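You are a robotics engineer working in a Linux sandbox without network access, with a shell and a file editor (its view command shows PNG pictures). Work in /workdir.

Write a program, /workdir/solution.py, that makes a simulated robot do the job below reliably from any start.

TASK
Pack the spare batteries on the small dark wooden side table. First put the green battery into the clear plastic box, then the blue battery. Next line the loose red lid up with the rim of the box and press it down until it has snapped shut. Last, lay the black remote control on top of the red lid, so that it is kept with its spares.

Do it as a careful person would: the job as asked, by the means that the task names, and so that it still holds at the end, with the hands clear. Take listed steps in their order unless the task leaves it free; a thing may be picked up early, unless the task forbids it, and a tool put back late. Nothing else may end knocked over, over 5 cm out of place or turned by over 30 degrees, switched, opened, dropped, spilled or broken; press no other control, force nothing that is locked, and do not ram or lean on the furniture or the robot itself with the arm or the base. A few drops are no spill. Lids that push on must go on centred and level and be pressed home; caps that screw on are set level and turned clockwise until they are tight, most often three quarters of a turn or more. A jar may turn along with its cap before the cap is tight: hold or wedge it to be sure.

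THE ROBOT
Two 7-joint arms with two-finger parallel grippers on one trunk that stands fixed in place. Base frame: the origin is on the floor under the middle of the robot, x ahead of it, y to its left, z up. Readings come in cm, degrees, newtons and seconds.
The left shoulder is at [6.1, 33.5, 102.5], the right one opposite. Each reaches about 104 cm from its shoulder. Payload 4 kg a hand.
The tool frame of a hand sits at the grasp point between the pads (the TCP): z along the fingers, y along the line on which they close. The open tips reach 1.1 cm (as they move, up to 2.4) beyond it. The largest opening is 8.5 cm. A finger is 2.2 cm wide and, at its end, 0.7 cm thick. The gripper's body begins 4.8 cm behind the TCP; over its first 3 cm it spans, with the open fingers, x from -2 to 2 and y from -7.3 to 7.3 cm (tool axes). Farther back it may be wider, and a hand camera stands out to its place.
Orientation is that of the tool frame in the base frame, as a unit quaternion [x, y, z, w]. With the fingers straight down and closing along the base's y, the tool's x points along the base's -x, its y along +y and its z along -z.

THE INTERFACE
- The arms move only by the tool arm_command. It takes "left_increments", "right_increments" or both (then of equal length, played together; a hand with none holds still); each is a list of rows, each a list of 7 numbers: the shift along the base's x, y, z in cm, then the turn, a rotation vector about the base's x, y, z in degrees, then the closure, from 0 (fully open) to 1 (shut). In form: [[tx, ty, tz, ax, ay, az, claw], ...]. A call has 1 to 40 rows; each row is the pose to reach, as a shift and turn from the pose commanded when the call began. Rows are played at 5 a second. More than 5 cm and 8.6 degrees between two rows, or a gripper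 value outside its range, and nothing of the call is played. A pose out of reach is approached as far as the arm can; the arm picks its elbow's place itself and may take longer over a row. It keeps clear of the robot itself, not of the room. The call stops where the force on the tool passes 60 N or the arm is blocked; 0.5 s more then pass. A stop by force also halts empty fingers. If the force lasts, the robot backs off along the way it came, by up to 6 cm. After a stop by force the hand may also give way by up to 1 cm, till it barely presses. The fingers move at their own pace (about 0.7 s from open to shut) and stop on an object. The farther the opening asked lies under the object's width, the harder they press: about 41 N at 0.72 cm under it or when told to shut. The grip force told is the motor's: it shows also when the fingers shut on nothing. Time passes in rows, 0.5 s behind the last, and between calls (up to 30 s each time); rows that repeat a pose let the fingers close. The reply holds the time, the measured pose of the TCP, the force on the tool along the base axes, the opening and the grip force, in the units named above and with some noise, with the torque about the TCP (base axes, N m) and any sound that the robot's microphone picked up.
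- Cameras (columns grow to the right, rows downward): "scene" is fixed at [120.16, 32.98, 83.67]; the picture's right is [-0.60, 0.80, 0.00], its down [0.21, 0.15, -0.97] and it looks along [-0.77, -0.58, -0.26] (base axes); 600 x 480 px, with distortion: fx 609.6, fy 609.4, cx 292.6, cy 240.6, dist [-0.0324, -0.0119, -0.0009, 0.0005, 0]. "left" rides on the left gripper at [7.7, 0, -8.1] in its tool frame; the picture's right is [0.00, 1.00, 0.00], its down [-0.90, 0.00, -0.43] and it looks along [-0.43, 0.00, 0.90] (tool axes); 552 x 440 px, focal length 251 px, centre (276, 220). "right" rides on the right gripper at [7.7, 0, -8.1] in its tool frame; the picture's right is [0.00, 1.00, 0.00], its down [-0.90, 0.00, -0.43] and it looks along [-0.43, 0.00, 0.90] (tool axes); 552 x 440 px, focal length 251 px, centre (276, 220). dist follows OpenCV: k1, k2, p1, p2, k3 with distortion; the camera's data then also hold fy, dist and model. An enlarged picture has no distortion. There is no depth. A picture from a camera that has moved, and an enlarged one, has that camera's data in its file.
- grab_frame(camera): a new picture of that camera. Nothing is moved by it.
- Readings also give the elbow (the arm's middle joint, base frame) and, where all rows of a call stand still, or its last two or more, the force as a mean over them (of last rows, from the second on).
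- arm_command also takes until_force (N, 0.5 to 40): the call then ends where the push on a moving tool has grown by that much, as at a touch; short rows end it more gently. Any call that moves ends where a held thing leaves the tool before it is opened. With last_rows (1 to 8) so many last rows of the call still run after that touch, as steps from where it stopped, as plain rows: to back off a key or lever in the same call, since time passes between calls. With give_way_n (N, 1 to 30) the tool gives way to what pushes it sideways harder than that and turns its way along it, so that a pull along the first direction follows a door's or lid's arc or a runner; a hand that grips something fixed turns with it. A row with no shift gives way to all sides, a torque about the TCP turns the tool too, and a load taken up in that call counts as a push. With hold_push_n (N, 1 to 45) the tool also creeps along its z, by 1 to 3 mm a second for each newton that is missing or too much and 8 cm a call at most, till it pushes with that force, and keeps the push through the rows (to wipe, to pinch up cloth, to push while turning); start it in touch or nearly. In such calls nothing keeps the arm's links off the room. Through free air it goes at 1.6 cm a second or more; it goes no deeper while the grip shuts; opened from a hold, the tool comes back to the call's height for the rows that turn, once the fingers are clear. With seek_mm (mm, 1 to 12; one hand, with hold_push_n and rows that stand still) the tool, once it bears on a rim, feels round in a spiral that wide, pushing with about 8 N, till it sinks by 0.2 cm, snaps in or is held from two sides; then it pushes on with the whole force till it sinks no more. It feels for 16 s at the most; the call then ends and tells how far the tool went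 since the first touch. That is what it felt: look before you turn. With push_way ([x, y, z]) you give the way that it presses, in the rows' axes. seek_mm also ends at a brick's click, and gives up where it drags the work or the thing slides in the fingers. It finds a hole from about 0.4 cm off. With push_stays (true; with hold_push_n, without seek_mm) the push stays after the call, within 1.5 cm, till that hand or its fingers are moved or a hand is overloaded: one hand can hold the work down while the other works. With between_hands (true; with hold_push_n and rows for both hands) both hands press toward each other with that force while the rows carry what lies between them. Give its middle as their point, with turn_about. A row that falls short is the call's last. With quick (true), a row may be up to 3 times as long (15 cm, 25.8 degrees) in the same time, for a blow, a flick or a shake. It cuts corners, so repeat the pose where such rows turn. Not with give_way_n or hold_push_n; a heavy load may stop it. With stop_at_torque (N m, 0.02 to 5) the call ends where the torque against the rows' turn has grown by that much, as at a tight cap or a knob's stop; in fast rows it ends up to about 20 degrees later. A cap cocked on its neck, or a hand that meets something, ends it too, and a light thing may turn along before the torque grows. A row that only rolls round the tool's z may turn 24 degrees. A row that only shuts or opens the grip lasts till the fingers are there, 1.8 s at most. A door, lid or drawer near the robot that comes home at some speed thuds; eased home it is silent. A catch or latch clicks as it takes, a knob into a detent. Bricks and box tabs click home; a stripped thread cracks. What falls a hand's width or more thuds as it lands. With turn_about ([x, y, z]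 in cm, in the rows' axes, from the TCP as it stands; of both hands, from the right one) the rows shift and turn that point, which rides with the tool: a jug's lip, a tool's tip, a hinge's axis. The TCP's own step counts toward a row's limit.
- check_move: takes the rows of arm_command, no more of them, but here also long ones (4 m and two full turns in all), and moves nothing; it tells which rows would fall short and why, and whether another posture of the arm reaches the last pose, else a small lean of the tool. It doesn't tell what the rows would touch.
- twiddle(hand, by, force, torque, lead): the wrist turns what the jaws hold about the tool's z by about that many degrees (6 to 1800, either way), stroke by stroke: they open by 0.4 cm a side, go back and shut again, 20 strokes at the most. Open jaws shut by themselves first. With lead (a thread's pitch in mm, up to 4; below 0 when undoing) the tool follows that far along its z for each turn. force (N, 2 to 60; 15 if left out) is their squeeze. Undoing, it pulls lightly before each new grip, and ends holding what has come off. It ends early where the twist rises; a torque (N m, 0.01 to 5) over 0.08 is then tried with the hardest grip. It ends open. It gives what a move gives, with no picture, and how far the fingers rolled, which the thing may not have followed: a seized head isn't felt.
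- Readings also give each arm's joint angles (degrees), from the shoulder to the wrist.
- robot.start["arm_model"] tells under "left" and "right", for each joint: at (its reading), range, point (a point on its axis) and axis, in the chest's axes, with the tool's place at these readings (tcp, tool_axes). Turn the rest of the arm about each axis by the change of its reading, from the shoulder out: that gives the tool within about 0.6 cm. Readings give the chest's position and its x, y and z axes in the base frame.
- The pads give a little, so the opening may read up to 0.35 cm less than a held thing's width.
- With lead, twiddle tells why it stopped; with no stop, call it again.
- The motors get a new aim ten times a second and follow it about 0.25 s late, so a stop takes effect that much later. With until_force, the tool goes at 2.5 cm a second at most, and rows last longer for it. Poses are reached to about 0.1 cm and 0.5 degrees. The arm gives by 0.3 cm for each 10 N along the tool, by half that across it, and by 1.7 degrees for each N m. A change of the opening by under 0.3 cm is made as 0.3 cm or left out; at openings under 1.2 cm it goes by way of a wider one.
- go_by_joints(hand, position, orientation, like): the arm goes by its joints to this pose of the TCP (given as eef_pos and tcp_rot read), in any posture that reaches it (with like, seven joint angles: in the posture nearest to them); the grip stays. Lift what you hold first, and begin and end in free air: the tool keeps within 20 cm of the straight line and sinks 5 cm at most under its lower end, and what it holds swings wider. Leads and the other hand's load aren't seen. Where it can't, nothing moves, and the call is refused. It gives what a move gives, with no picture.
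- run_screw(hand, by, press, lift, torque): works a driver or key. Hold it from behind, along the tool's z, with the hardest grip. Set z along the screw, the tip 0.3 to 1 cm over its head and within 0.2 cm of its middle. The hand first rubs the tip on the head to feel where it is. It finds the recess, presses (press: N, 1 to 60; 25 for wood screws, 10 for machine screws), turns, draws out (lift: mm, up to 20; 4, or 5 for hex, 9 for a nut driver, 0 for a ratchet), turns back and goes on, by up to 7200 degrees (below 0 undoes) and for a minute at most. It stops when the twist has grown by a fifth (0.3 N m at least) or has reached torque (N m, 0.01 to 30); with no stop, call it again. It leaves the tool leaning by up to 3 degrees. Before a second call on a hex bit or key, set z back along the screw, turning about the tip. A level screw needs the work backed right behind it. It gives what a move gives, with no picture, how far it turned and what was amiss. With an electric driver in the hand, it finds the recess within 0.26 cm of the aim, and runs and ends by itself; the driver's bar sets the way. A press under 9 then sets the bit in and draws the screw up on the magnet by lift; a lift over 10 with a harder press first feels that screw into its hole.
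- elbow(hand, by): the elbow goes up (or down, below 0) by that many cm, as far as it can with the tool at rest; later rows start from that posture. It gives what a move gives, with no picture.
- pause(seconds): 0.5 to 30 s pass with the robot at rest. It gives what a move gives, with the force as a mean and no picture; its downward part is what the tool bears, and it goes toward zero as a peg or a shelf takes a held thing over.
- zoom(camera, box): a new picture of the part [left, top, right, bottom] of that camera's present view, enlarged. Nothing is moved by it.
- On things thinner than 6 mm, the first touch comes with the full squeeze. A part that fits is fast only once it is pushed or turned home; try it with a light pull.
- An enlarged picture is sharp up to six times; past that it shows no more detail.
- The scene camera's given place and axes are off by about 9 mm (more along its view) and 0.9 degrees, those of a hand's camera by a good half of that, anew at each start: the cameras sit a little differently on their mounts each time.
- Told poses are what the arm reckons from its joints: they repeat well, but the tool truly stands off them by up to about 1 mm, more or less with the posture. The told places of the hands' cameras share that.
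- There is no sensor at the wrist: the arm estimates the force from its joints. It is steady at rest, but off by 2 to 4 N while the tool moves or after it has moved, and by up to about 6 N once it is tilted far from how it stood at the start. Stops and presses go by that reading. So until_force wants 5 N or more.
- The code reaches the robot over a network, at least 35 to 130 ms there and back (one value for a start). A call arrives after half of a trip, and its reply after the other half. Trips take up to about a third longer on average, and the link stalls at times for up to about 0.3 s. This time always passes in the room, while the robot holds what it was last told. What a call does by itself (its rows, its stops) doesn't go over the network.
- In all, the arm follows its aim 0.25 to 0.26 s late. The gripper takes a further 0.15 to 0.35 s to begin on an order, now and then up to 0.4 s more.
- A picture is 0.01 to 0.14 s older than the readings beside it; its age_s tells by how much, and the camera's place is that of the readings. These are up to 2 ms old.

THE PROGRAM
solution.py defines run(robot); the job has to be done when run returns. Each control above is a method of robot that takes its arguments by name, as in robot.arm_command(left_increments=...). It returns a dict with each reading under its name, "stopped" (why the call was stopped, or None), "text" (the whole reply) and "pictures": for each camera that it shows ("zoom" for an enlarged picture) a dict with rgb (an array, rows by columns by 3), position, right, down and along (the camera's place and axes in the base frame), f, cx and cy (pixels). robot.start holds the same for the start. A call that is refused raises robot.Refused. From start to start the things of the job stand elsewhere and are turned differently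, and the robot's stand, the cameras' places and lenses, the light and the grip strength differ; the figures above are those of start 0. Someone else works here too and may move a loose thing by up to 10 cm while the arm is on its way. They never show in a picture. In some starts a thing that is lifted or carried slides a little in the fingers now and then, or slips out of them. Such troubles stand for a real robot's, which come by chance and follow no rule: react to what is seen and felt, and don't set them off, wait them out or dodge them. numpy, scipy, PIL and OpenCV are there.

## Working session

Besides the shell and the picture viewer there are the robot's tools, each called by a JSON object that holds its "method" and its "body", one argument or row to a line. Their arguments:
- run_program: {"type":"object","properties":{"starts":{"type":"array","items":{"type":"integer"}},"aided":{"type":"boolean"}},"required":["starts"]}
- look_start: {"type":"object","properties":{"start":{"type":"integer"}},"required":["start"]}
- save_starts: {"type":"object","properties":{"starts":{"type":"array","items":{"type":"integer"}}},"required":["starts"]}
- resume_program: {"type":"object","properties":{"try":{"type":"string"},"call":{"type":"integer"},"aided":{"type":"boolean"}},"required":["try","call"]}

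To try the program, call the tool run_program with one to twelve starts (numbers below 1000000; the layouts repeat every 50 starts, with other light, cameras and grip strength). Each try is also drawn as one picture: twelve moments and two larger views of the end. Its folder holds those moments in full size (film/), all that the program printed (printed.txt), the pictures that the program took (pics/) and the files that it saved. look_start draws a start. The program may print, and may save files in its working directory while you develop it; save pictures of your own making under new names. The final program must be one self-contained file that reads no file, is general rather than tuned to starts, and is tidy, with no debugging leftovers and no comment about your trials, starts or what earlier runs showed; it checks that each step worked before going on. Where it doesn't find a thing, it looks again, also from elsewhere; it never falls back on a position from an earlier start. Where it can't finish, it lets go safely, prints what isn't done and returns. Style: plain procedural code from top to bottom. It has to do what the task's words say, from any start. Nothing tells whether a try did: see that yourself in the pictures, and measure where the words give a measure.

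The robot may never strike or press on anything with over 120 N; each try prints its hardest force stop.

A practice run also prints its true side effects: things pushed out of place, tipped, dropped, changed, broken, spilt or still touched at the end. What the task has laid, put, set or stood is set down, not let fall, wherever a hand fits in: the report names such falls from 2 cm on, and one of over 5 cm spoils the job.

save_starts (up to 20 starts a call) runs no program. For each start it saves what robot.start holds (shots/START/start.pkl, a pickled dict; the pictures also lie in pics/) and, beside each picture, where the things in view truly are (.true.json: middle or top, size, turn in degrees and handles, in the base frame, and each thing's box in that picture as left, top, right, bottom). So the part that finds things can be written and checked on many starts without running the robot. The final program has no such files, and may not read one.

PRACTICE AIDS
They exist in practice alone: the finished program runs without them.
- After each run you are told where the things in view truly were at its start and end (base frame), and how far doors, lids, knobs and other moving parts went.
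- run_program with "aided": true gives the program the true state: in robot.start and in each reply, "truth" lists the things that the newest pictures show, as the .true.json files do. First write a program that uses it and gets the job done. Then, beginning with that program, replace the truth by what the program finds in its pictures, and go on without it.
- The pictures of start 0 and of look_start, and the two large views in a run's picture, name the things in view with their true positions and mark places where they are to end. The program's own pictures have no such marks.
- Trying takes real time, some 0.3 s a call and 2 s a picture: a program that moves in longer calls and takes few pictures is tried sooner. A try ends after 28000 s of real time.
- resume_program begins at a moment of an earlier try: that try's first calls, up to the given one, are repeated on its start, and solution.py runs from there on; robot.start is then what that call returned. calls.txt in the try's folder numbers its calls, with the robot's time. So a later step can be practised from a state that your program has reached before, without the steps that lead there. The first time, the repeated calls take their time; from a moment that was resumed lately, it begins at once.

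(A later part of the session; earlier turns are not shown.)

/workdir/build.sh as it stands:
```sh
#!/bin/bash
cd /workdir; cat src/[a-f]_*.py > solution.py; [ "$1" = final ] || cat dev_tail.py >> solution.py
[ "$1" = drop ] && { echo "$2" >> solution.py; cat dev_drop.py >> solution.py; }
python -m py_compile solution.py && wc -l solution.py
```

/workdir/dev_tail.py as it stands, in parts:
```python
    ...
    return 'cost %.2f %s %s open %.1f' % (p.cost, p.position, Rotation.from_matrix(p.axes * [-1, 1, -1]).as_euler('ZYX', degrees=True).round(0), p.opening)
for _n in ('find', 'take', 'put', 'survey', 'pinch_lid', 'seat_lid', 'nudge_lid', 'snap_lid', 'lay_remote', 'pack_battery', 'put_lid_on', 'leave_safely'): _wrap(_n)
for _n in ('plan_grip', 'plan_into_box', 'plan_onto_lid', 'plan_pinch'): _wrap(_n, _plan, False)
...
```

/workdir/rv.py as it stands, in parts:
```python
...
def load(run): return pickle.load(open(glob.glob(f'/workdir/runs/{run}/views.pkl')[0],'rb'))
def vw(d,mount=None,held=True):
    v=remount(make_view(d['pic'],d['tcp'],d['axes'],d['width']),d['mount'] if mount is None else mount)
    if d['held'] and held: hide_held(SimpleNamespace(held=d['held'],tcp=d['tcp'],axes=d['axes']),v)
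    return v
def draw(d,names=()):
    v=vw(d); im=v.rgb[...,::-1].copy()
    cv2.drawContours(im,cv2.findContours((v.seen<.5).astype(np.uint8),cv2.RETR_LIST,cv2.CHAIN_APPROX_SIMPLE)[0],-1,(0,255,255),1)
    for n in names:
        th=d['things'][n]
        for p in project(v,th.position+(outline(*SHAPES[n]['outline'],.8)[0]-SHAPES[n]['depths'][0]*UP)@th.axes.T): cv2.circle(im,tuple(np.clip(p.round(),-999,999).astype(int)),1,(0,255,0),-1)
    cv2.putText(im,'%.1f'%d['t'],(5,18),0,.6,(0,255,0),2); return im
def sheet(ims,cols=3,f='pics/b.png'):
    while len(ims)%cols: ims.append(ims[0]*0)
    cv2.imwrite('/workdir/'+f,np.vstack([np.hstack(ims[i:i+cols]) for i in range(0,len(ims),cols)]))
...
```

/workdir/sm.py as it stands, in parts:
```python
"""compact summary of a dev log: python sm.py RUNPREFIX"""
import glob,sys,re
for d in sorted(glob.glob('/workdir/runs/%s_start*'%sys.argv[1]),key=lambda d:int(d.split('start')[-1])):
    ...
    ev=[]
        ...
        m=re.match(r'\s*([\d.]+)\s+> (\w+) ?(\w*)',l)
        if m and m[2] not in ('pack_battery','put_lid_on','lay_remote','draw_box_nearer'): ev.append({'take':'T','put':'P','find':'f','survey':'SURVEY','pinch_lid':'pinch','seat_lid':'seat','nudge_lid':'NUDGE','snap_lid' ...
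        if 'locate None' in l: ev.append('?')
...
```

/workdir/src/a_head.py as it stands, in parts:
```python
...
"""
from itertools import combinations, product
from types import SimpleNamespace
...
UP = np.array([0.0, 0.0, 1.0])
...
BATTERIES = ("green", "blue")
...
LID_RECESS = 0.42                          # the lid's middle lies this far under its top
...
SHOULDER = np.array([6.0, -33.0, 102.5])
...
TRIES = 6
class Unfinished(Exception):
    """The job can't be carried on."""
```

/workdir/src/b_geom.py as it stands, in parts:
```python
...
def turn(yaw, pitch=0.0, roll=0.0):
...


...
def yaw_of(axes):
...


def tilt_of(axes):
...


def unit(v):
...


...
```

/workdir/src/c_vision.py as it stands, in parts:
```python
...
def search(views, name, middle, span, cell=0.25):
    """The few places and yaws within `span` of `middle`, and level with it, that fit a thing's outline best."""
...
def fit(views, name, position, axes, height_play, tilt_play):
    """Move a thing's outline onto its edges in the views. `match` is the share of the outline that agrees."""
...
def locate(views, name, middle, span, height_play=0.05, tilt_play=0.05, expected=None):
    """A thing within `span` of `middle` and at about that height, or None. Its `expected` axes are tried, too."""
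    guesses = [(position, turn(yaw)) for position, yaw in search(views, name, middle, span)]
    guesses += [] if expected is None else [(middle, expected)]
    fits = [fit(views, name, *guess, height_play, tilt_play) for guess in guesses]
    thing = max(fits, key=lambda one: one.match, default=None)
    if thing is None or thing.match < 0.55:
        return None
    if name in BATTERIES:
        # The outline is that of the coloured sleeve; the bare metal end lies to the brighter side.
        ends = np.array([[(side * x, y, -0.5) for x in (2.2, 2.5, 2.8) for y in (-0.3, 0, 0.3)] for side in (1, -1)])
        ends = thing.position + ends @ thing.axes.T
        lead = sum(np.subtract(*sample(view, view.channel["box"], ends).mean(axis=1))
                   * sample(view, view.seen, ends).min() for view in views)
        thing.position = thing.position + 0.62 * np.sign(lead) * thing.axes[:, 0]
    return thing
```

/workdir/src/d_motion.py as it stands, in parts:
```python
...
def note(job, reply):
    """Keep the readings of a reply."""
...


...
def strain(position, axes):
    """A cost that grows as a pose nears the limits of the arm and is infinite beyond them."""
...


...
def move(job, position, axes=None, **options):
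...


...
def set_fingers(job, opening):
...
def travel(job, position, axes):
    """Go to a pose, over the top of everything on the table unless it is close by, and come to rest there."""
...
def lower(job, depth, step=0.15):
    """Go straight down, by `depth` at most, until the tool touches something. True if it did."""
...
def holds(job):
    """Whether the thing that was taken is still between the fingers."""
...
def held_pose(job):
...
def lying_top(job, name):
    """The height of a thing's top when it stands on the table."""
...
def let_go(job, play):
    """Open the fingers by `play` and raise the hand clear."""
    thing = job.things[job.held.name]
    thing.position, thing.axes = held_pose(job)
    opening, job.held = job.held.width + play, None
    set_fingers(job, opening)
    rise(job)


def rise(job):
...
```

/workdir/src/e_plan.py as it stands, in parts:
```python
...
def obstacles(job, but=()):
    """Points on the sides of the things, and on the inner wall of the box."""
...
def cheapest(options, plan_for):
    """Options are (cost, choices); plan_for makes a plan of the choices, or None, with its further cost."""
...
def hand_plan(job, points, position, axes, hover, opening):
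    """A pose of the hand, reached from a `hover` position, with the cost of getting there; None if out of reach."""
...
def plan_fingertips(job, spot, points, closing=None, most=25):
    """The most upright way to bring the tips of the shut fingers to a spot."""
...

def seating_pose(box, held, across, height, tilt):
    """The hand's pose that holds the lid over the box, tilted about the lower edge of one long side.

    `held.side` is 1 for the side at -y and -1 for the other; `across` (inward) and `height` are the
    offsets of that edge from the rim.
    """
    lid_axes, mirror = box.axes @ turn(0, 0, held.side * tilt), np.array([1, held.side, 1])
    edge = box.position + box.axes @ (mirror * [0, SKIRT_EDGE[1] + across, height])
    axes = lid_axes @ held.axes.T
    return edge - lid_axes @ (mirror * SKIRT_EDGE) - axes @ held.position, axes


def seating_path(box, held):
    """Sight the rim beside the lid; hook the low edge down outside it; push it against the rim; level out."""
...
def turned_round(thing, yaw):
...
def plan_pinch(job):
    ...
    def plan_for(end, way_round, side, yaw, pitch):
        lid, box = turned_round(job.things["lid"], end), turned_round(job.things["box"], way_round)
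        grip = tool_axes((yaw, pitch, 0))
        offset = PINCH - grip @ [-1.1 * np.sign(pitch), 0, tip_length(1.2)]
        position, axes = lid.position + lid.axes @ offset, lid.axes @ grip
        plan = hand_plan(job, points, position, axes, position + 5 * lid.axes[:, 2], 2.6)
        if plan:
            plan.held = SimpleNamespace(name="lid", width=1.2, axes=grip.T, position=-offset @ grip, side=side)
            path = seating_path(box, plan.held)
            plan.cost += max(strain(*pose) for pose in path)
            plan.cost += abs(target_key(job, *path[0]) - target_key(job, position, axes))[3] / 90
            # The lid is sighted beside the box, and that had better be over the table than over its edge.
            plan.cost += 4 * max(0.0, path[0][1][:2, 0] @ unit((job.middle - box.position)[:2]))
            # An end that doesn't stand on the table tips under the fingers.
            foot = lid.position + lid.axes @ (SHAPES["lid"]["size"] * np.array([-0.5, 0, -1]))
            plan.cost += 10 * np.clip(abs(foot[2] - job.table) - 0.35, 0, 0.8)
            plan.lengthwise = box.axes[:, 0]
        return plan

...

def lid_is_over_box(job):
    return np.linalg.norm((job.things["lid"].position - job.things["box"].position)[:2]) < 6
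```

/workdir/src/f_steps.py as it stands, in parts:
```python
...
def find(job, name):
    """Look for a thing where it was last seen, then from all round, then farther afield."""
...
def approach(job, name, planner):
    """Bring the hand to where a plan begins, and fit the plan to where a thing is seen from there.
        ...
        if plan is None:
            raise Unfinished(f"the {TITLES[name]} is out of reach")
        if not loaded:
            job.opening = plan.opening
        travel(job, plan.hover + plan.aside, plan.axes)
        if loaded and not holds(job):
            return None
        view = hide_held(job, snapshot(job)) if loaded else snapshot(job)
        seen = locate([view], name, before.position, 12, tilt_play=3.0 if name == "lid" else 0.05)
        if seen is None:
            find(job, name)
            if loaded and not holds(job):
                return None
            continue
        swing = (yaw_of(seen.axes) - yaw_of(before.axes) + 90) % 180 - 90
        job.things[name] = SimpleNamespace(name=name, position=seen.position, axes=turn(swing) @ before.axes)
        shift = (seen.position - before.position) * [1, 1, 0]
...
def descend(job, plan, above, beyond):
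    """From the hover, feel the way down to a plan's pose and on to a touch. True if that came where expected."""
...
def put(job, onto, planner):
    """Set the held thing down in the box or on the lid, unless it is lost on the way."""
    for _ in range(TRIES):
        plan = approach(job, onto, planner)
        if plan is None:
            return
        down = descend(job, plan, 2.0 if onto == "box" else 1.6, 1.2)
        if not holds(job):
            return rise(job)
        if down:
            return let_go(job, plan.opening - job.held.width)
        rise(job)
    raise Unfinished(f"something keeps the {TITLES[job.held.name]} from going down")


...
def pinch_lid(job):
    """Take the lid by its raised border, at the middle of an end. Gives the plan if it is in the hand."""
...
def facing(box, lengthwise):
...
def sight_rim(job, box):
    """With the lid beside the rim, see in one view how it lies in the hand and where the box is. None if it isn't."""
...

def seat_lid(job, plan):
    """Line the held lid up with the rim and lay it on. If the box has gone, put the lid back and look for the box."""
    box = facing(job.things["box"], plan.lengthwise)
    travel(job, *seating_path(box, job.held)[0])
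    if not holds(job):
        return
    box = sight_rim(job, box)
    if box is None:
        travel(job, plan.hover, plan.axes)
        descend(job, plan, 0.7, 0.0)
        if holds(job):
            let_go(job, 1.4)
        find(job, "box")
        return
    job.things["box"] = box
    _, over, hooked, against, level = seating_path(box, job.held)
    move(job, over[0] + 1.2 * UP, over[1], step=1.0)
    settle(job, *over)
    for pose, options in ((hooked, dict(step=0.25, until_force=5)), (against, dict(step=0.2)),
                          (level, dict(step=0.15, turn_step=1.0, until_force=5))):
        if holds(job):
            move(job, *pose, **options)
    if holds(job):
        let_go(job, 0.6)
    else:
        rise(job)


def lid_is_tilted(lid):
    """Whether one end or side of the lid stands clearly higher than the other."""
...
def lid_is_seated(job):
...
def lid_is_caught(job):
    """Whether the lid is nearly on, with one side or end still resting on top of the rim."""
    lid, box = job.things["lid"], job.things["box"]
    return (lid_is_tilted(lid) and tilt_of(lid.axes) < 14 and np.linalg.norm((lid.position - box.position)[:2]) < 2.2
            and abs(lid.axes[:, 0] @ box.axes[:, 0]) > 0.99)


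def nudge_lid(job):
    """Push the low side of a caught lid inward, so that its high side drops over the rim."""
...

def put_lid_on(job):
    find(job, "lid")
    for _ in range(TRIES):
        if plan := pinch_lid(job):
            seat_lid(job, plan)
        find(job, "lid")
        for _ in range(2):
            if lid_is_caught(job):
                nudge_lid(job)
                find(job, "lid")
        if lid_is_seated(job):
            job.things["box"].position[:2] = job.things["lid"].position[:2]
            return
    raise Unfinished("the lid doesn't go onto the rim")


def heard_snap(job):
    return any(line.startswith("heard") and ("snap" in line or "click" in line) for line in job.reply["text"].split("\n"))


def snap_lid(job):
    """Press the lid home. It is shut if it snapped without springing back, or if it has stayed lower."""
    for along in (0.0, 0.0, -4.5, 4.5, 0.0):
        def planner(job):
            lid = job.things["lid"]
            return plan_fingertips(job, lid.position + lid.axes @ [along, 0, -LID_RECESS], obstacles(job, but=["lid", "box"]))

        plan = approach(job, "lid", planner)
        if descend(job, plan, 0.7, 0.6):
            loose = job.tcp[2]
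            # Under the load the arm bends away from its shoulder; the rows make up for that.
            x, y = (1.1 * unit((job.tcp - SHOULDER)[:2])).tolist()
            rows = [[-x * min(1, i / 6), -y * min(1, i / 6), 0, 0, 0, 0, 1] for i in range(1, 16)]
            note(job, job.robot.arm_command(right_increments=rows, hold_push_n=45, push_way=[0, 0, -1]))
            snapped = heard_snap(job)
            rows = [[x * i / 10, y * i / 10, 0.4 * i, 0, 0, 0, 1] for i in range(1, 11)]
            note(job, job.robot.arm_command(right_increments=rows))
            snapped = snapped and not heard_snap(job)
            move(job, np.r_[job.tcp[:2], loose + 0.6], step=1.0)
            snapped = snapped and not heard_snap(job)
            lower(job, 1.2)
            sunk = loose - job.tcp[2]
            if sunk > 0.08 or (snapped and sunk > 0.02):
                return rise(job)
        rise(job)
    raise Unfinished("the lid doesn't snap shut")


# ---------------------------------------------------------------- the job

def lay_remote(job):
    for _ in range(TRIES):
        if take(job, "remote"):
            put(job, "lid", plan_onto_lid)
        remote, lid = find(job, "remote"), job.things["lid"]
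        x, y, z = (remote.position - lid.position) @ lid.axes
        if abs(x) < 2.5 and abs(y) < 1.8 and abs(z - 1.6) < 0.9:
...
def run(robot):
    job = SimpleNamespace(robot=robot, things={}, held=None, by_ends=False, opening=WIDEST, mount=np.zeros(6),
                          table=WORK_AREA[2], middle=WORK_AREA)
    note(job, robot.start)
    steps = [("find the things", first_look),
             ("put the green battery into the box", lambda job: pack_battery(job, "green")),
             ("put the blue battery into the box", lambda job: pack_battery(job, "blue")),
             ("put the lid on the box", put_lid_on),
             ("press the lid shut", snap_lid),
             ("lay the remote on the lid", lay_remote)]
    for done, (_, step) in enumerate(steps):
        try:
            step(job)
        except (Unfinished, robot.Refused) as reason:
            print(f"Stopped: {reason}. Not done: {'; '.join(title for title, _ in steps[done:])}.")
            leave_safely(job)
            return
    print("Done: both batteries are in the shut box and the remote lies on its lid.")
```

```bash
cd /workdir && python sm.py 026 | sed 's/Tg Pbo fg Tbl Pbo fbl//; s/stopped in row//g;s/(right hand): the held thing le[ft]*//g'; for s in 16 17 22 23 25 26 28 29; do echo == $s; sed -n '/DROP/,/> snap_lid/p' runs/026_start$s/log.txt | grep "locate lid\|NUDGE\|nudge\|plan_pinch" | sed 's/  */ /g;s/(0\..s)//;s/< locate lid//' | cut -c1-100 | head -$([ $s = 26 ] && echo 22 || echo 7); done
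```

```text
16 188.4  fl pinch seat DROP 0 0.71 fl pinch seat fl snap [snap] Tr Pl fr
17 236.7  fl ? pinch seat DROP 0 0.87 fl pinch fl pinch fl pinch seat fl snap [snap] Tr Pl fr
22 199.7  fl ? pinch seat DROP 0 0.46 fl pinch seat fl snap [snap] Tr Pl fr
23 217.2  fl ? pinch {110.2  1 } fl pinch seat DROP 0 0.74 fl pinch seat fl snap [snap] Tr Pl fr
25 222.2  fl pinch seat DROP 0 0.72 fl pinch fl pinch fl pinch fl pinch fl pinch fl LEAVE
26 288.8  fl pinch seat DROP 0 0.63 fl pinch fl pinch fl pinch fl pinch fl pinch seat fl NUDGE fl snap [snap] Tr Pl fr
28 113.3  fl pinch seat DROP 0 0.6 fl pinch LEAVE
29 206.3  fl pinch seat DROP 1 0.42 fl pinch seat fl snap [snap] Tr Pl fr
== 16
 114.5  [ 59.05 -11.54 49.59] yaw 66.0 tilt 1.7 m 0.86 ERR [-0.05 -0.04 -0.06] -1.0 (tilt 0) 
 114.5 < plan_pinch cost 0.54 [ 55.83 -18.76 51.59] [156. 0. 0.] open 2.6 
 117.3  [ 59.05 -11.55 49.63] yaw 65.9 tilt 1.6 m 0.91 ERR [-0.05 -0.05 -0.02] -1.1 (tilt 0) 
 142.5  [ 68.54 -16.94 54.04] yaw 33.7 tilt 0.2 m 1.00 ERR [0.04 0.06 0.09] 0.7 (tilt 0) 
== 17
 122.8  [ 69.86 -14.37 51.57] yaw 6.9 tilt 40.3 m 0.85 ERR [-0.04 0.63 -0.08] -0.1 (tilt 40) 
 122.8 < plan_pinch cost 8.96 [ 61.77 -13.29 52.55] [97. 36. -0.] open 2.6 
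 128.3  [ 70.17 -15.47 51.48] yaw 1.4 tilt 8.2 m 0.71 ERR [ 0.27 -0.47 -0.17] -5.6 (tilt 40) 
 142.3  [ 69.99 -14.36 51.41] yaw 14.0 tilt 40.2 m 1.00 ERR [-0.21 0.64 -0.24] -0.0 (tilt 40) 
 142.3 < plan_pinch cost 8.36 [ 62.01 -15.01 52.94] [104. 40. -0.] open 2.6 
 145.0  [ 70.52 -15.42 51.36] yaw 8.4 tilt 8.8 m 0.81 ERR [ 0.32 -0.42 -0.29] -5.6 (tilt 40) 
 159.7  [ 70.68 -14.81 51.34] yaw 15.8 tilt 40.1 m 1.00 ERR [-0.12 0.69 -0.31] -0.2 (tilt 40) 
== 22
 113.7  [ 60.1 -17.02 49.7 ] yaw 141.7 tilt 1.1 m 1.00 ERR [-0. -0.02 0.05] -0.3 (tilt 0) 
 113.7 < plan_pinch cost 3.41 [ 54.47 -11.4 51.77] [52. -4. 0.] open 2.6 
 121.6  [ 60.08 -16.99 49.71] yaw 141.4 tilt 1.8 m 1.00 ERR [-0.02 0.01 0.06] -0.6 (tilt 0) 
 149.3  [ 76.02 -21.22 53.87] yaw 71.1 tilt 0.1 m 1.00 ERR [ 0.02 -0.02 -0.08] 0.1 (tilt 0) 
== 23
 138.0  [ 67.23 -20.47 49.74] yaw 74.0 tilt 0.8 m 1.00 ERR [-0.07 0.13 0.09] -0.0 (tilt 0) 
 138.0 < plan_pinch cost 0.15 [ 65.06 -28.06 51.74] [164. 0. 0.] open 2.6 
 140.5  [ 67.32 -20.5 49.74] yaw 74.3 tilt 0.3 m 1.00 ERR [0.02 0.1 0.09] 0.3 (tilt 0) 
 166.0  [ 77.76 -24.25 53.95] yaw 70.9 tilt 0.7 m 1.00 ERR [-0.04 0.05 -0. ] -0.1 (tilt 0) 
== 25
 126.1  [ 55.58 -15.53 49.03] yaw 115.9 tilt 0.8 m 1.00 ERR [ 2.48 -0.53 -7.92] 25.9 (tilt 0) 
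 126.1 < plan_pinch cost 5.06 [52.12 -8.42 51.03] [-154. 0. 0.] open 2.6 
 129.1  [ 55.64 -15.48 49. ] yaw 115.8 tilt 0.4 m 1.00 ERR [ 2.54 -0.48 -7.95] 25.8 (tilt 0) 
 144.3  [ 55.76 -15.79 48.97] yaw 116.1 tilt 0.3 m 1.00 ERR [0.06 0.11 0.32] 0.1 (tilt 180) 
 144.3 < plan_pinch cost 5.79 [52.29 -8.7 50.98] [-154. 0. 0.] open 2.6 
 148.3  [ 55.8 -15.84 48.96] yaw 116.0 tilt 0.4 m 0.99 ERR [0.1 0.06 0.31] 0.0 (tilt 180) 
 163.5  [ 55.87 -16.08 48.98] yaw 115.9 tilt 0.3 m 1.00 ERR [ 0.17 -0.18 0.33] -0.1 (tilt 180) 
== 26
 123.9  [54.56 -6.21 51.67] yaw 51.8 tilt 40.4 m 1.00 ERR [-0.44 0.49 0.02] -0.2 (tilt 40) 
 123.9 < plan_pinch cost 9.07 [57.84 1.26 52.64] [142. 36. -0.] open 2.6 
 126.8  [55.16 -7.16 51.56] yaw 56.1 tilt 7.4 m 0.68 ERR [ 0.16 -0.46 -0.09] 4.1 (tilt 40) 
 141.9  [54.51 -7. 51.69] yaw 58.9 tilt 42.0 m 1.00 ERR [-0.49 0.4 -0.06] -0.1 (tilt 42) 
 141.9 < plan_pinch cost 9.10 [56.81 0.84 52.61] [149. 38. -0.] open 2.6 
 144.5  [55.29 -7.72 51.58] yaw 62.9 tilt 7.5 m 0.70 ERR [ 0.29 -0.32 -0.17] 3.9 (tilt 42) 
 159.5  [54.32 -6.61 51.5 ] yaw 49.2 tilt 39.7 m 1.00 ERR [-0.38 0.39 -0.15] 0.2 (tilt 40) 
 159.5 < plan_pinch cost 8.98 [57.93 0.7 52.51] [139. 36. -0.] open 2.6 
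 162.2  [54.97 -7.43 51.4 ] yaw 52.9 tilt 6.7 m 0.74 ERR [ 0.27 -0.43 -0.25] 3.9 (tilt 40) 
 177.2  [54.25 -6.72 51.56] yaw 46.5 tilt 40.5 m 1.00 ERR [-0.45 0.48 -0.09] -0.5 (tilt 40) 
 177.2 < plan_pinch cost 8.91 [58.2 0.42 52.54] [136. 37. -0.] open 2.6 
 179.9  [54.87 -7.58 51.46] yaw 50.2 tilt 7.0 m 0.72 ERR [ 0.17 -0.38 -0.19] 3.2 (tilt 40) 
 194.9  [54.39 -6.73 51.55] yaw 42.8 tilt 40.1 m 1.00 ERR [-0.41 0.47 -0.1 ] -0.2 (tilt 40) 
 194.9 < plan_pinch cost 8.86 [58.8 0.14 52.54] [133. 36. -0.] open 2.6 
 197.5  [54.97 -7.62 51.44] yaw 46.5 tilt 7.0 m 0.73 ERR [ 0.17 -0.42 -0.21] 3.5 (tilt 40) 
 225.8  [ 65.15 -11.16 54.5 ] yaw 171.8 tilt 4.3 m 1.00 ERR [0.05 0.14 0.15] -0.2 (tilt 4) 
 225.8 > nudge_lid
 240.1  [ 64.01 -11.06 54.09] yaw 171.8 tilt 0.5 m 1.00 ERR [0.01 0.14 0.14] -0.2 (tilt 0) 
== 28
 112.1  [ 59.36 -17.03 51.69] yaw 92.8 tilt 42.0 m 0.78 ERR [-0.64 -0.43 0.04] 0.8 (tilt 40) 
 112.1 < plan_pinch None 
== 29
 131.2  [ 76.96 -18.22 54.18] yaw 61.8 tilt 13.3 m 0.92 ERR [ 0.06 -0.02 -0.07] -0.2 (tilt 13) 
 131.2 < plan_pinch cost 8.17 [ 72.82 -24.97 56.13] [152. 13. -0.] open 2.6 
 133.8  [ 77.05 -18.09 54.15] yaw 62.0 tilt 9.3 m 1.00 ERR [ 0.15 0.11 -0.1 ] 0.0 (tilt 13) 
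 157.9  [ 79.56 -19.37 54.04] yaw 62.9 tilt 1.1 m 0.99 ERR [ 0.26 -0.07 0.09] -0.1 (tilt 0) 
```

```bash
cd /workdir && python - <<'E'
import glob,re
o={}
for d in sorted(glob.glob('runs/02[1456]_start*')):
    L=open(d+'/log.txt').read().split('\n')
    for i,l in enumerate(L):
        m=re.search(r'> find (\w+)',l)
        if m:
            ms=[]
            for k in L[i+1:i+12]:
                if '> ' in k: break
                q=re.search(r'locate %s .* m ([\d.]+)'%m[1],k)
                if q: ms.append(float(q[1]))
            o.setdefault(m[1],[]).append((max(ms,default=0),d[5:],l.split()[0]))
    # single views
    for l in L:
        q=re.search(r'locate (\w+) .* m ([\d.]+)',l)
        if q and float(l.split()[0])<30: o.setdefault('first '+q[1],[]).append((float(q[2]),d[5:],l.split()[0]))
for n,v in o.items(): print(n,len(v),sorted(v)[:6])
E
```

```text
green 34 [(0.64, '025_start21', '54.1'), (0.78, '026_start28', '53.1'), (0.79, '025_start20', '54.7'), (0.81, '025_start17', '54.7'), (0.83, '025_start11', '52.5'), (0.9, '025_start8', '56.8')]
blue 34 [(0.68, '025_start14', '93.7'), (0.71, '025_start21', '89.4'), (0.81, '025_start20', '86.1'), (0.89, '021_start2', '91.0'), (0.89, '026_start28', '85.5'), (0.92, '021_start3', '94.6')]
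lid 96 [(0, '024_start10', '146.3'), (0, '025_start16', '149.8'), (0, '025_start17', '117.7'), (0.78, '026_start28', '108.4'), (0.79, '026_start28', '88.8'), (0.85, '026_start17', '118.5')]
remote 28 [(0.81, '024_start9', '159.1'), (0.89, '025_start20', '167.5'), (0.95, '024_start4', '169.9'), (0.95, '026_start17', '233.0'), (0.96, '025_start8', '174.8'), (0.97, '021_start6', '184.5')]
first lid 34 [(0.94, '026_start26', '24.1'), (0.95, '021_start7', '21.3'), (0.96, '025_start12', '21.0'), (0.97, '025_start17', '20.8'), (0.97, '026_start22', '20.5'), (0.98, '025_start15', '21.0')]
first green 68 [(0.84, '026_start29', '23.6'), (0.86, '025_start11', '20.7'), (0.87, '021_start2', '22.1'), (0.88, '024_start4', '23.4'), (0.88, '025_start16', '20.8'), (0.89, '021_start0', '23.9')]
first blue 34 [(0.81, '026_start17', '20.9'), (0.83, '025_start11', '20.7'), (0.83, '026_start26', '24.1'), (0.86, '025_start14', '24.6'), (0.86, '025_start8', '23.6'), (0.88, '025_start17', '20.8')]
first remote 34 [(0.67, '026_start17', '20.9'), (0.69, '025_start17', '20.8'), (0.71, '026_start28', '20.4'), (0.75, '025_start21', '20.9'), (0.76, '024_start4', '23.4'), (0.76, '025_start16', '20.8')]
first box 34 [(0.96, '025_start17', '20.8'), (0.97, '026_start28', '20.4'), (0.98, '025_start20', '22.9'), (0.98, '026_start17', '20.9'), (0.99, '021_start0', '23.9'), (0.99, '024_start18', '21.3')]
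box 6 [(0.92, '025_start16', '129.1'), (0.92, '025_start16', '137.0'), (0.92, '025_start16', '145.9'), (0.98, '025_start13', '114.4'), (1.0, '021_start18', '102.8'), (1.0, '021_start5', '102.7')]
```

```bash
cd /workdir && python - <<'E'
from rv import *
ims=[]
for run,t0,n in (('025_start21',54.1,'green'),('026_start28',53.1,'green'),('025_start14',93.7,'blue')):
    V=[d for d in load(run) if d['t']>t0+.05][:2]
    ims+=[draw(d,['box']) for d in V]
sheet([cv2.resize(i,None,fx=.8,fy=.8) for i in (ims[0::2]+ims[1::2])],3)
E
```

```text
(no output)
```

View /workdir/pics/b.png

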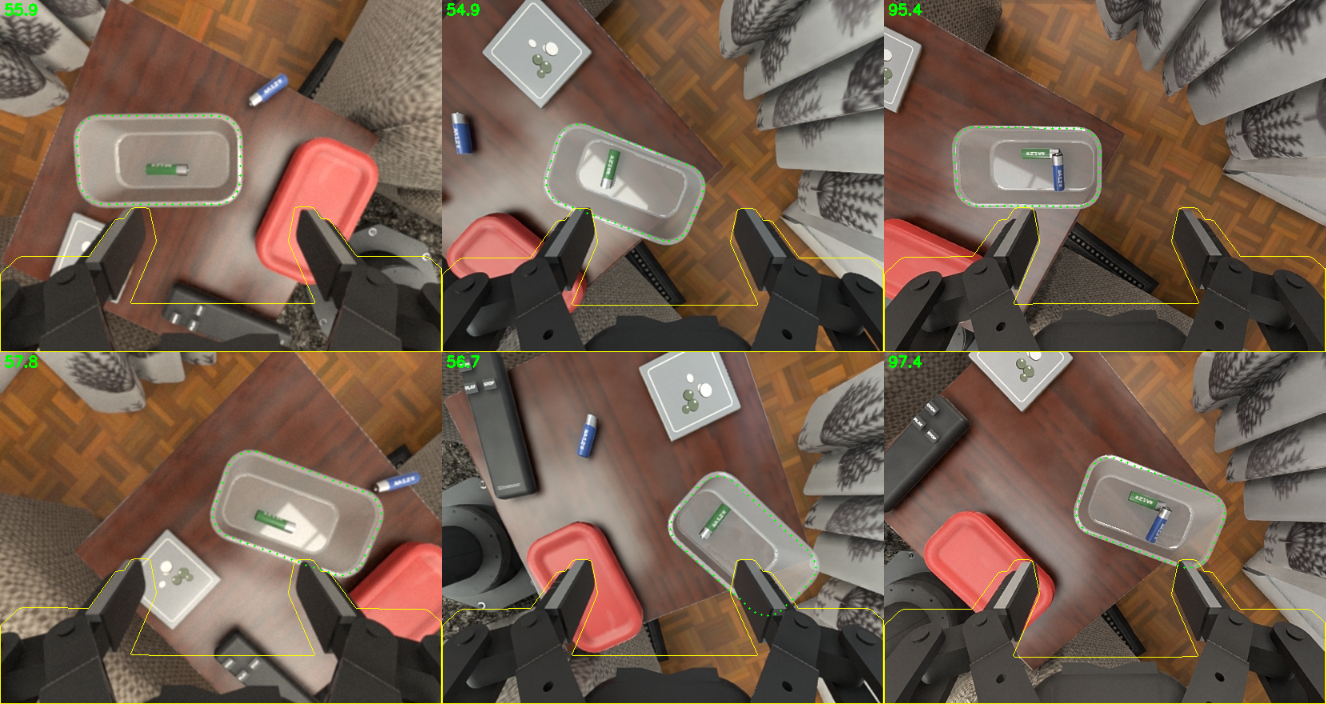

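```bash
cd /workdir && python - <<'E'
import glob,re
import numpy as np
for d in sorted(glob.glob('runs/02[56]_start*')):
    t=open(d+'/log.txt').read()
    if '> snap_lid' not in t: continue
    L=t.split('> snap_lid')[1].split('> lay_remote')[0].split('\n')
    P=lambda l,i=0:np.array(re.findall(r'\[([^\]]*)\]',l)[i].split(),float)
    T=[P(l) for l in L if 'TOUCH' in l]; S=[l for l in L if ' . 15 ' in l][0]
    print(d[5:],'sunk %.2f'%(T[0][2]-T[1][2]),'drift',(P(S)-T[0]).round(2),'F',P(S,2),end=' | ')
    print()
E
python - <<'E'
import sys; sys.path.insert(0,'/workdir')
from rv import *
# false-positive level of the battery fit once both batteries are hidden under the lid
for s in (8,10,11,12,13,14,15,19,20,21):
    V=load('025_start%d'%s); vs=[vw(d) for d in V[-2:]]; o=[]
    for n in BATTERIES:
        for h in (48.4,51,53.4):
            g=search(vs,n,np.r_[V[-1]['things']['box'].position[:2]+[-5,12],h],32)
            o.append(max([fit(vs,n,p,turn(y),.5,.05).match for p,y in g],default=0))
    print(s,np.round(o,2),end='; ')
E
```

```text
025_start10 sunk 0.11 drift [ 0.09 -0.01 -0.22] F [-8.  1. 44.] | 
025_start11 sunk 0.09 drift [ 0.02 -0.02 -0.19] F [-6. -1. 46.] | 
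025_start12 sunk 0.11 drift [ 0.02  0.01 -0.2 ] F [-9. -2. 46.] | 
025_start13 sunk 0.10 drift [ 0.09  0.02 -0.21] F [-11.  -3.  46.] | 
025_start14 sunk 0.09 drift [ 0.04  0.03 -0.19] F [-8. -1. 45.] | 
025_start15 sunk 0.09 drift [ 0.06  0.04 -0.17] F [-8. -2. 44.] | 
025_start19 sunk 0.10 drift [ 0.06 -0.02 -0.18] F [-8. -1. 45.] | 
025_start20 sunk 0.13 drift [ 0.08 -0.01 -0.23] F [-16.  -2.  46.] | 
025_start21 sunk 0.13 drift [ 0.04  0.03 -0.23] F [-9. -4. 45.] | 
025_start8 sunk 0.14 drift [ 0.   -0.03 -0.21] F [-8. -2. 45.] | 
026_start16 sunk 0.13 drift [ 0.08  0.06 -0.19] F [-9. -3. 45.] | 
026_start17 sunk 0.11 drift [ 0.03  0.06 -0.23] F [-10.  -2.  44.] | 
026_start22 sunk 0.11 drift [ 0.04  0.03 -0.2 ] F [-12.  -4.  45.] | 
026_start23 sunk 0.09 drift [ 0.06  0.02 -0.21] F [-10.  -1.  45.] | 
026_start26 sunk 0.12 drift [ 0.02  0.   -0.2 ] F [-7. -3. 45.] | 
026_start29 sunk 0.11 drift [ 0.07 -0.02 -0.21] F [-13.  -2.  46.] | 
8 [0 0 0 0 0 0]; 10 [0.26 0.21 0.   0.   0.   0.  ]; 11 [0 0 0 0 0 0]; 12 [0.18 0.   0.   0.   0.   0.  ]; 13 [0 0 0 0 0 0]; 14 [0 0 0 0 0 0]; 15 [0 0 0 0 0 0]; 19 [0 0 0 0 0 0]; 20 [0 0 0 0 0 0]; 21 [0 0 0 0 0 0]; 
```

```bash
cd /workdir && python - <<'E'
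def sub(f,a,b):
    s=open(f).read(); assert s.count(a)==1,(f,a,s.count(a)); open(f,'w').write(s.replace(a,b))
F='src/f_steps.py'; P='src/e_plan.py'; M='src/d_motion.py'; V='src/c_vision.py'
sub(V,'thing.match < 0.55:','thing.match < (0.42 if name in BATTERIES else 0.55):')
sub(F,'''locate([view], name, before.position, 12, tilt_play=3.0 if name == "lid" else 0.05)''',
 '''locate([view], name, before.position, 12, tilt_play=3.0 if name == "lid" else 0.05, expected=before.axes)''')
sub(P,'''            plan.cost += max(strain(*pose) for pose in path)
''','''            plan.reaches_box = (worst := max(strain(*pose) for pose in path)) < np.inf
            plan.cost += min(worst, 15)
''')
sub(P,'''def lid_is_over_box(job):''','''def plan_lid_back(job):
    """How to lay the held lid flat on the table, where it lay at first."""
    def plan_for(way_round):
        axes = turn(yaw_of(job.lid_place.axes) + way_round) @ job.held.axes.T
        position = np.r_[job.lid_place.position[:2], lying_top(job, "lid")] - axes @ job.held.position
        return hand_plan(job, obstacles(job, but=["lid"]), position, axes, position + 4 * UP, 2.6)

    return cheapest([(0.0, [0]), (0.0, [180])], plan_for)


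def lid_is_over_box(job):''')
s=open(F).read()
a=s.index('def seat_lid'); b=s.index('    _, over, hooked')
s=s[:a]+'''def put_lid_back(job):
    plan = plan_lid_back(job)
    if plan is None:
        raise Unfinished("I can't lay the lid back on the table")
    travel(job, plan.hover, plan.axes)
    descend(job, plan, 1.0, 0.0)
    let_go(job, 1.4)


def seat_lid(job, lengthwise):
    """Line the held lid up with the rim and lay it on. If the box has gone, put the lid back and look for the box."""
    box = facing(job.things["box"], lengthwise)
    travel(job, *seating_path(box, job.held)[0])
    if not holds(job):
        return
    box = sight_rim(job, box)
    if box is None:
        put_lid_back(job)
        find(job, "box")
        return
    job.things["box"] = box
'''+s[b:]
s=s.replace('''    if holds(job):
        let_go(job, 0.6)
    else:
        rise(job)
''','''    let_go(job, 0.6)
''')
s=s.replace('''    return (lid_is_tilted(lid) and tilt_of(lid.axes) < 14 and np.linalg.norm((lid.position - box.position)[:2]) < 2.2
            and abs(lid.axes[:, 0] @ box.axes[:, 0]) > 0.99)''','''    return (lid_is_tilted(lid) and tilt_of(lid.axes) < 10 and np.linalg.norm((lid.position - box.position)[:2]) < 1.5
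            and abs((yaw_of(lid.axes) - yaw_of(box.axes) + 90) % 180 - 90) < 6)''')
a=s.index('def put_lid_on'); b=s.index('# ---------------------------------------------------------------- the job')
s=s[:a]+'''def heard_snap(job):
    sounds = [line for line in job.reply["text"].split("\\n") if line.startswith("heard")]
    return any("snap" in line or "click" in line for line in sounds)


def press_lid(job, along):
    """Press the seated lid home. It is shut if it snapped without springing back, or if it has stayed lower."""
    plan = approach(job, "lid", lambda job: plan_press(job, along))
    shut = False
    if descend(job, plan, 0.7, 0.6):
        loose = job.tcp[2]
        # Under the load the arm bends away from its shoulder; the rows make up for that.
        x, y = (1.4 * unit((job.tcp - SHOULDER)[:2])).tolist()
        rows = [[-x * min(1, i / 6), -y * min(1, i / 6), 0, 0, 0, 0, 1] for i in range(1, 16)]
        note(job, job.robot.arm_command(right_increments=rows, hold_push_n=45, push_way=[0, 0, -1]))
        snapped = heard_snap(job)
        rows = [[x * i / 10, y * i / 10, 0.4 * i, 0, 0, 0, 1] for i in range(1, 11)]
        note(job, job.robot.arm_command(right_increments=rows))
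        snapped = snapped and not heard_snap(job)
        move(job, np.r_[job.tcp[:2], loose + 0.6], step=1.0)
        snapped = snapped and not heard_snap(job)
        lower(job, 1.2)
        shut = loose - job.tcp[2] > (0.02 if snapped else 0.08)
    rise(job)
    return shut


def shut_box(job):
    """Lay the lid on the rim and press it home, going after each move by how the lid is seen to lie."""
    job.lid_place, spots, nudged = find(job, "lid"), cycle((0.0, 0.0, -4.5, 4.5)), False
    job.things["lid"] = turned_round(job.lid_place, 0)
    for _ in range(2 * TRIES):
        if lid_is_seated(job):
            if press_lid(job, next(spots)):
                job.things["box"].position[:2] = job.things["lid"].position[:2]
                return
        elif lid_is_caught(job) and not nudged:
            nudge_lid(job)
            nudged = True
        elif plan := pinch_lid(job):
            nudged = False
            if plan.reaches_box:
                seat_lid(job, plan.lengthwise)
            else:
                put_lid_back(job)
        find(job, "lid")
    raise Unfinished("the lid doesn't " + ("snap shut" if lid_is_seated(job) else "go onto the rim"))


'''+s[b:]
s=s.replace('''             ("put the lid on the box", put_lid_on),
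             ("press the lid shut", snap_lid),
''','''             ("put the lid on the box and press it shut", shut_box),
''')
s=s.replace('''        if not holds(job):
            return rise(job)
        if down:
            return let_go(job, plan.opening - job.held.width)
''','''        if down or not holds(job):
            return let_go(job, plan.opening - SHAPES_WIDTH)
''') if False else s
s=s.replace('''    if holds(job):
        lower(job, job.tcp[2] - job.table, step=0.5)
        let_go(job, 1.0)
    else:
        rise(job)
''','''    if holds(job):
        lower(job, job.tcp[2] - job.table, step=0.5)
    let_go(job, 1.0)
''')
s=s.replace('''        down = descend(job, plan, 2.0 if onto == "box" else 1.6, 1.2)
        if not holds(job):
            return rise(job)
        if down:
            return let_go(job, plan.opening - job.held.width)
''','''        play = plan.opening - job.held.width
        if descend(job, plan, 2.0 if onto == "box" else 1.6, 1.2) or not holds(job):
            return let_go(job, play)
''')
open(F,'w').write(s)
sub(M,'''    """Open the fingers by `play` and raise the hand clear."""
    thing = job.things[job.held.name]
    thing.position, thing.axes = held_pose(job)
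    opening, job.held = job.held.width + play, None
    set_fingers(job, opening)
    rise(job)
''','''    """Open the fingers by `play`, if they still hold anything, and raise the hand clear."""
    if holds(job):
        thing = job.things[job.held.name]
        thing.position, thing.axes = held_pose(job)
        opening, job.held = job.held.width + play, None
        set_fingers(job, opening)
    rise(job)
''')
sub(P,'''def seating_pose(''','''def plan_press(job, along):
    lid = job.things["lid"]
    return plan_fingertips(job, lid.position + lid.axes @ [along, 0, -LID_RECESS], obstacles(job, but=["lid", "box"]))


def seating_pose(''')
sub('src/a_head.py','combinations, product','combinations, cycle, product')
sub('dev_tail.py',"'snap_lid', 'lay_remote', 'pack_battery', 'put_lid_on',","'press_lid', 'put_lid_back', 'lay_remote', 'pack_battery', 'shut_box',")
sub('sm.py',"'put_lid_on',","'put_lid_on','shut_box',")
sub('sm.py',"'snap_lid':'snap',","'snap_lid':'snap','press_lid':'press','put_lid_back':'BACK',")
E
./build.sh drop 'SEED, WHICH, SPAN = 1, [0, 0, 0, 0, 1], (0.35, 1.0)'; cat > sm2.sh <<'E'
#!/bin/bash
python /workdir/sm.py $1 | sed 's/Tg Pbo fg Tbl Pbo fbl/../; s/stopped in row//g;s/(right hand): the held thing le[ft]*/lost/g;s/\[snap\] Tr Pl fr$/OK/'
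E
chmod +x sm2.sh
```

```text
1184 solution.py
```

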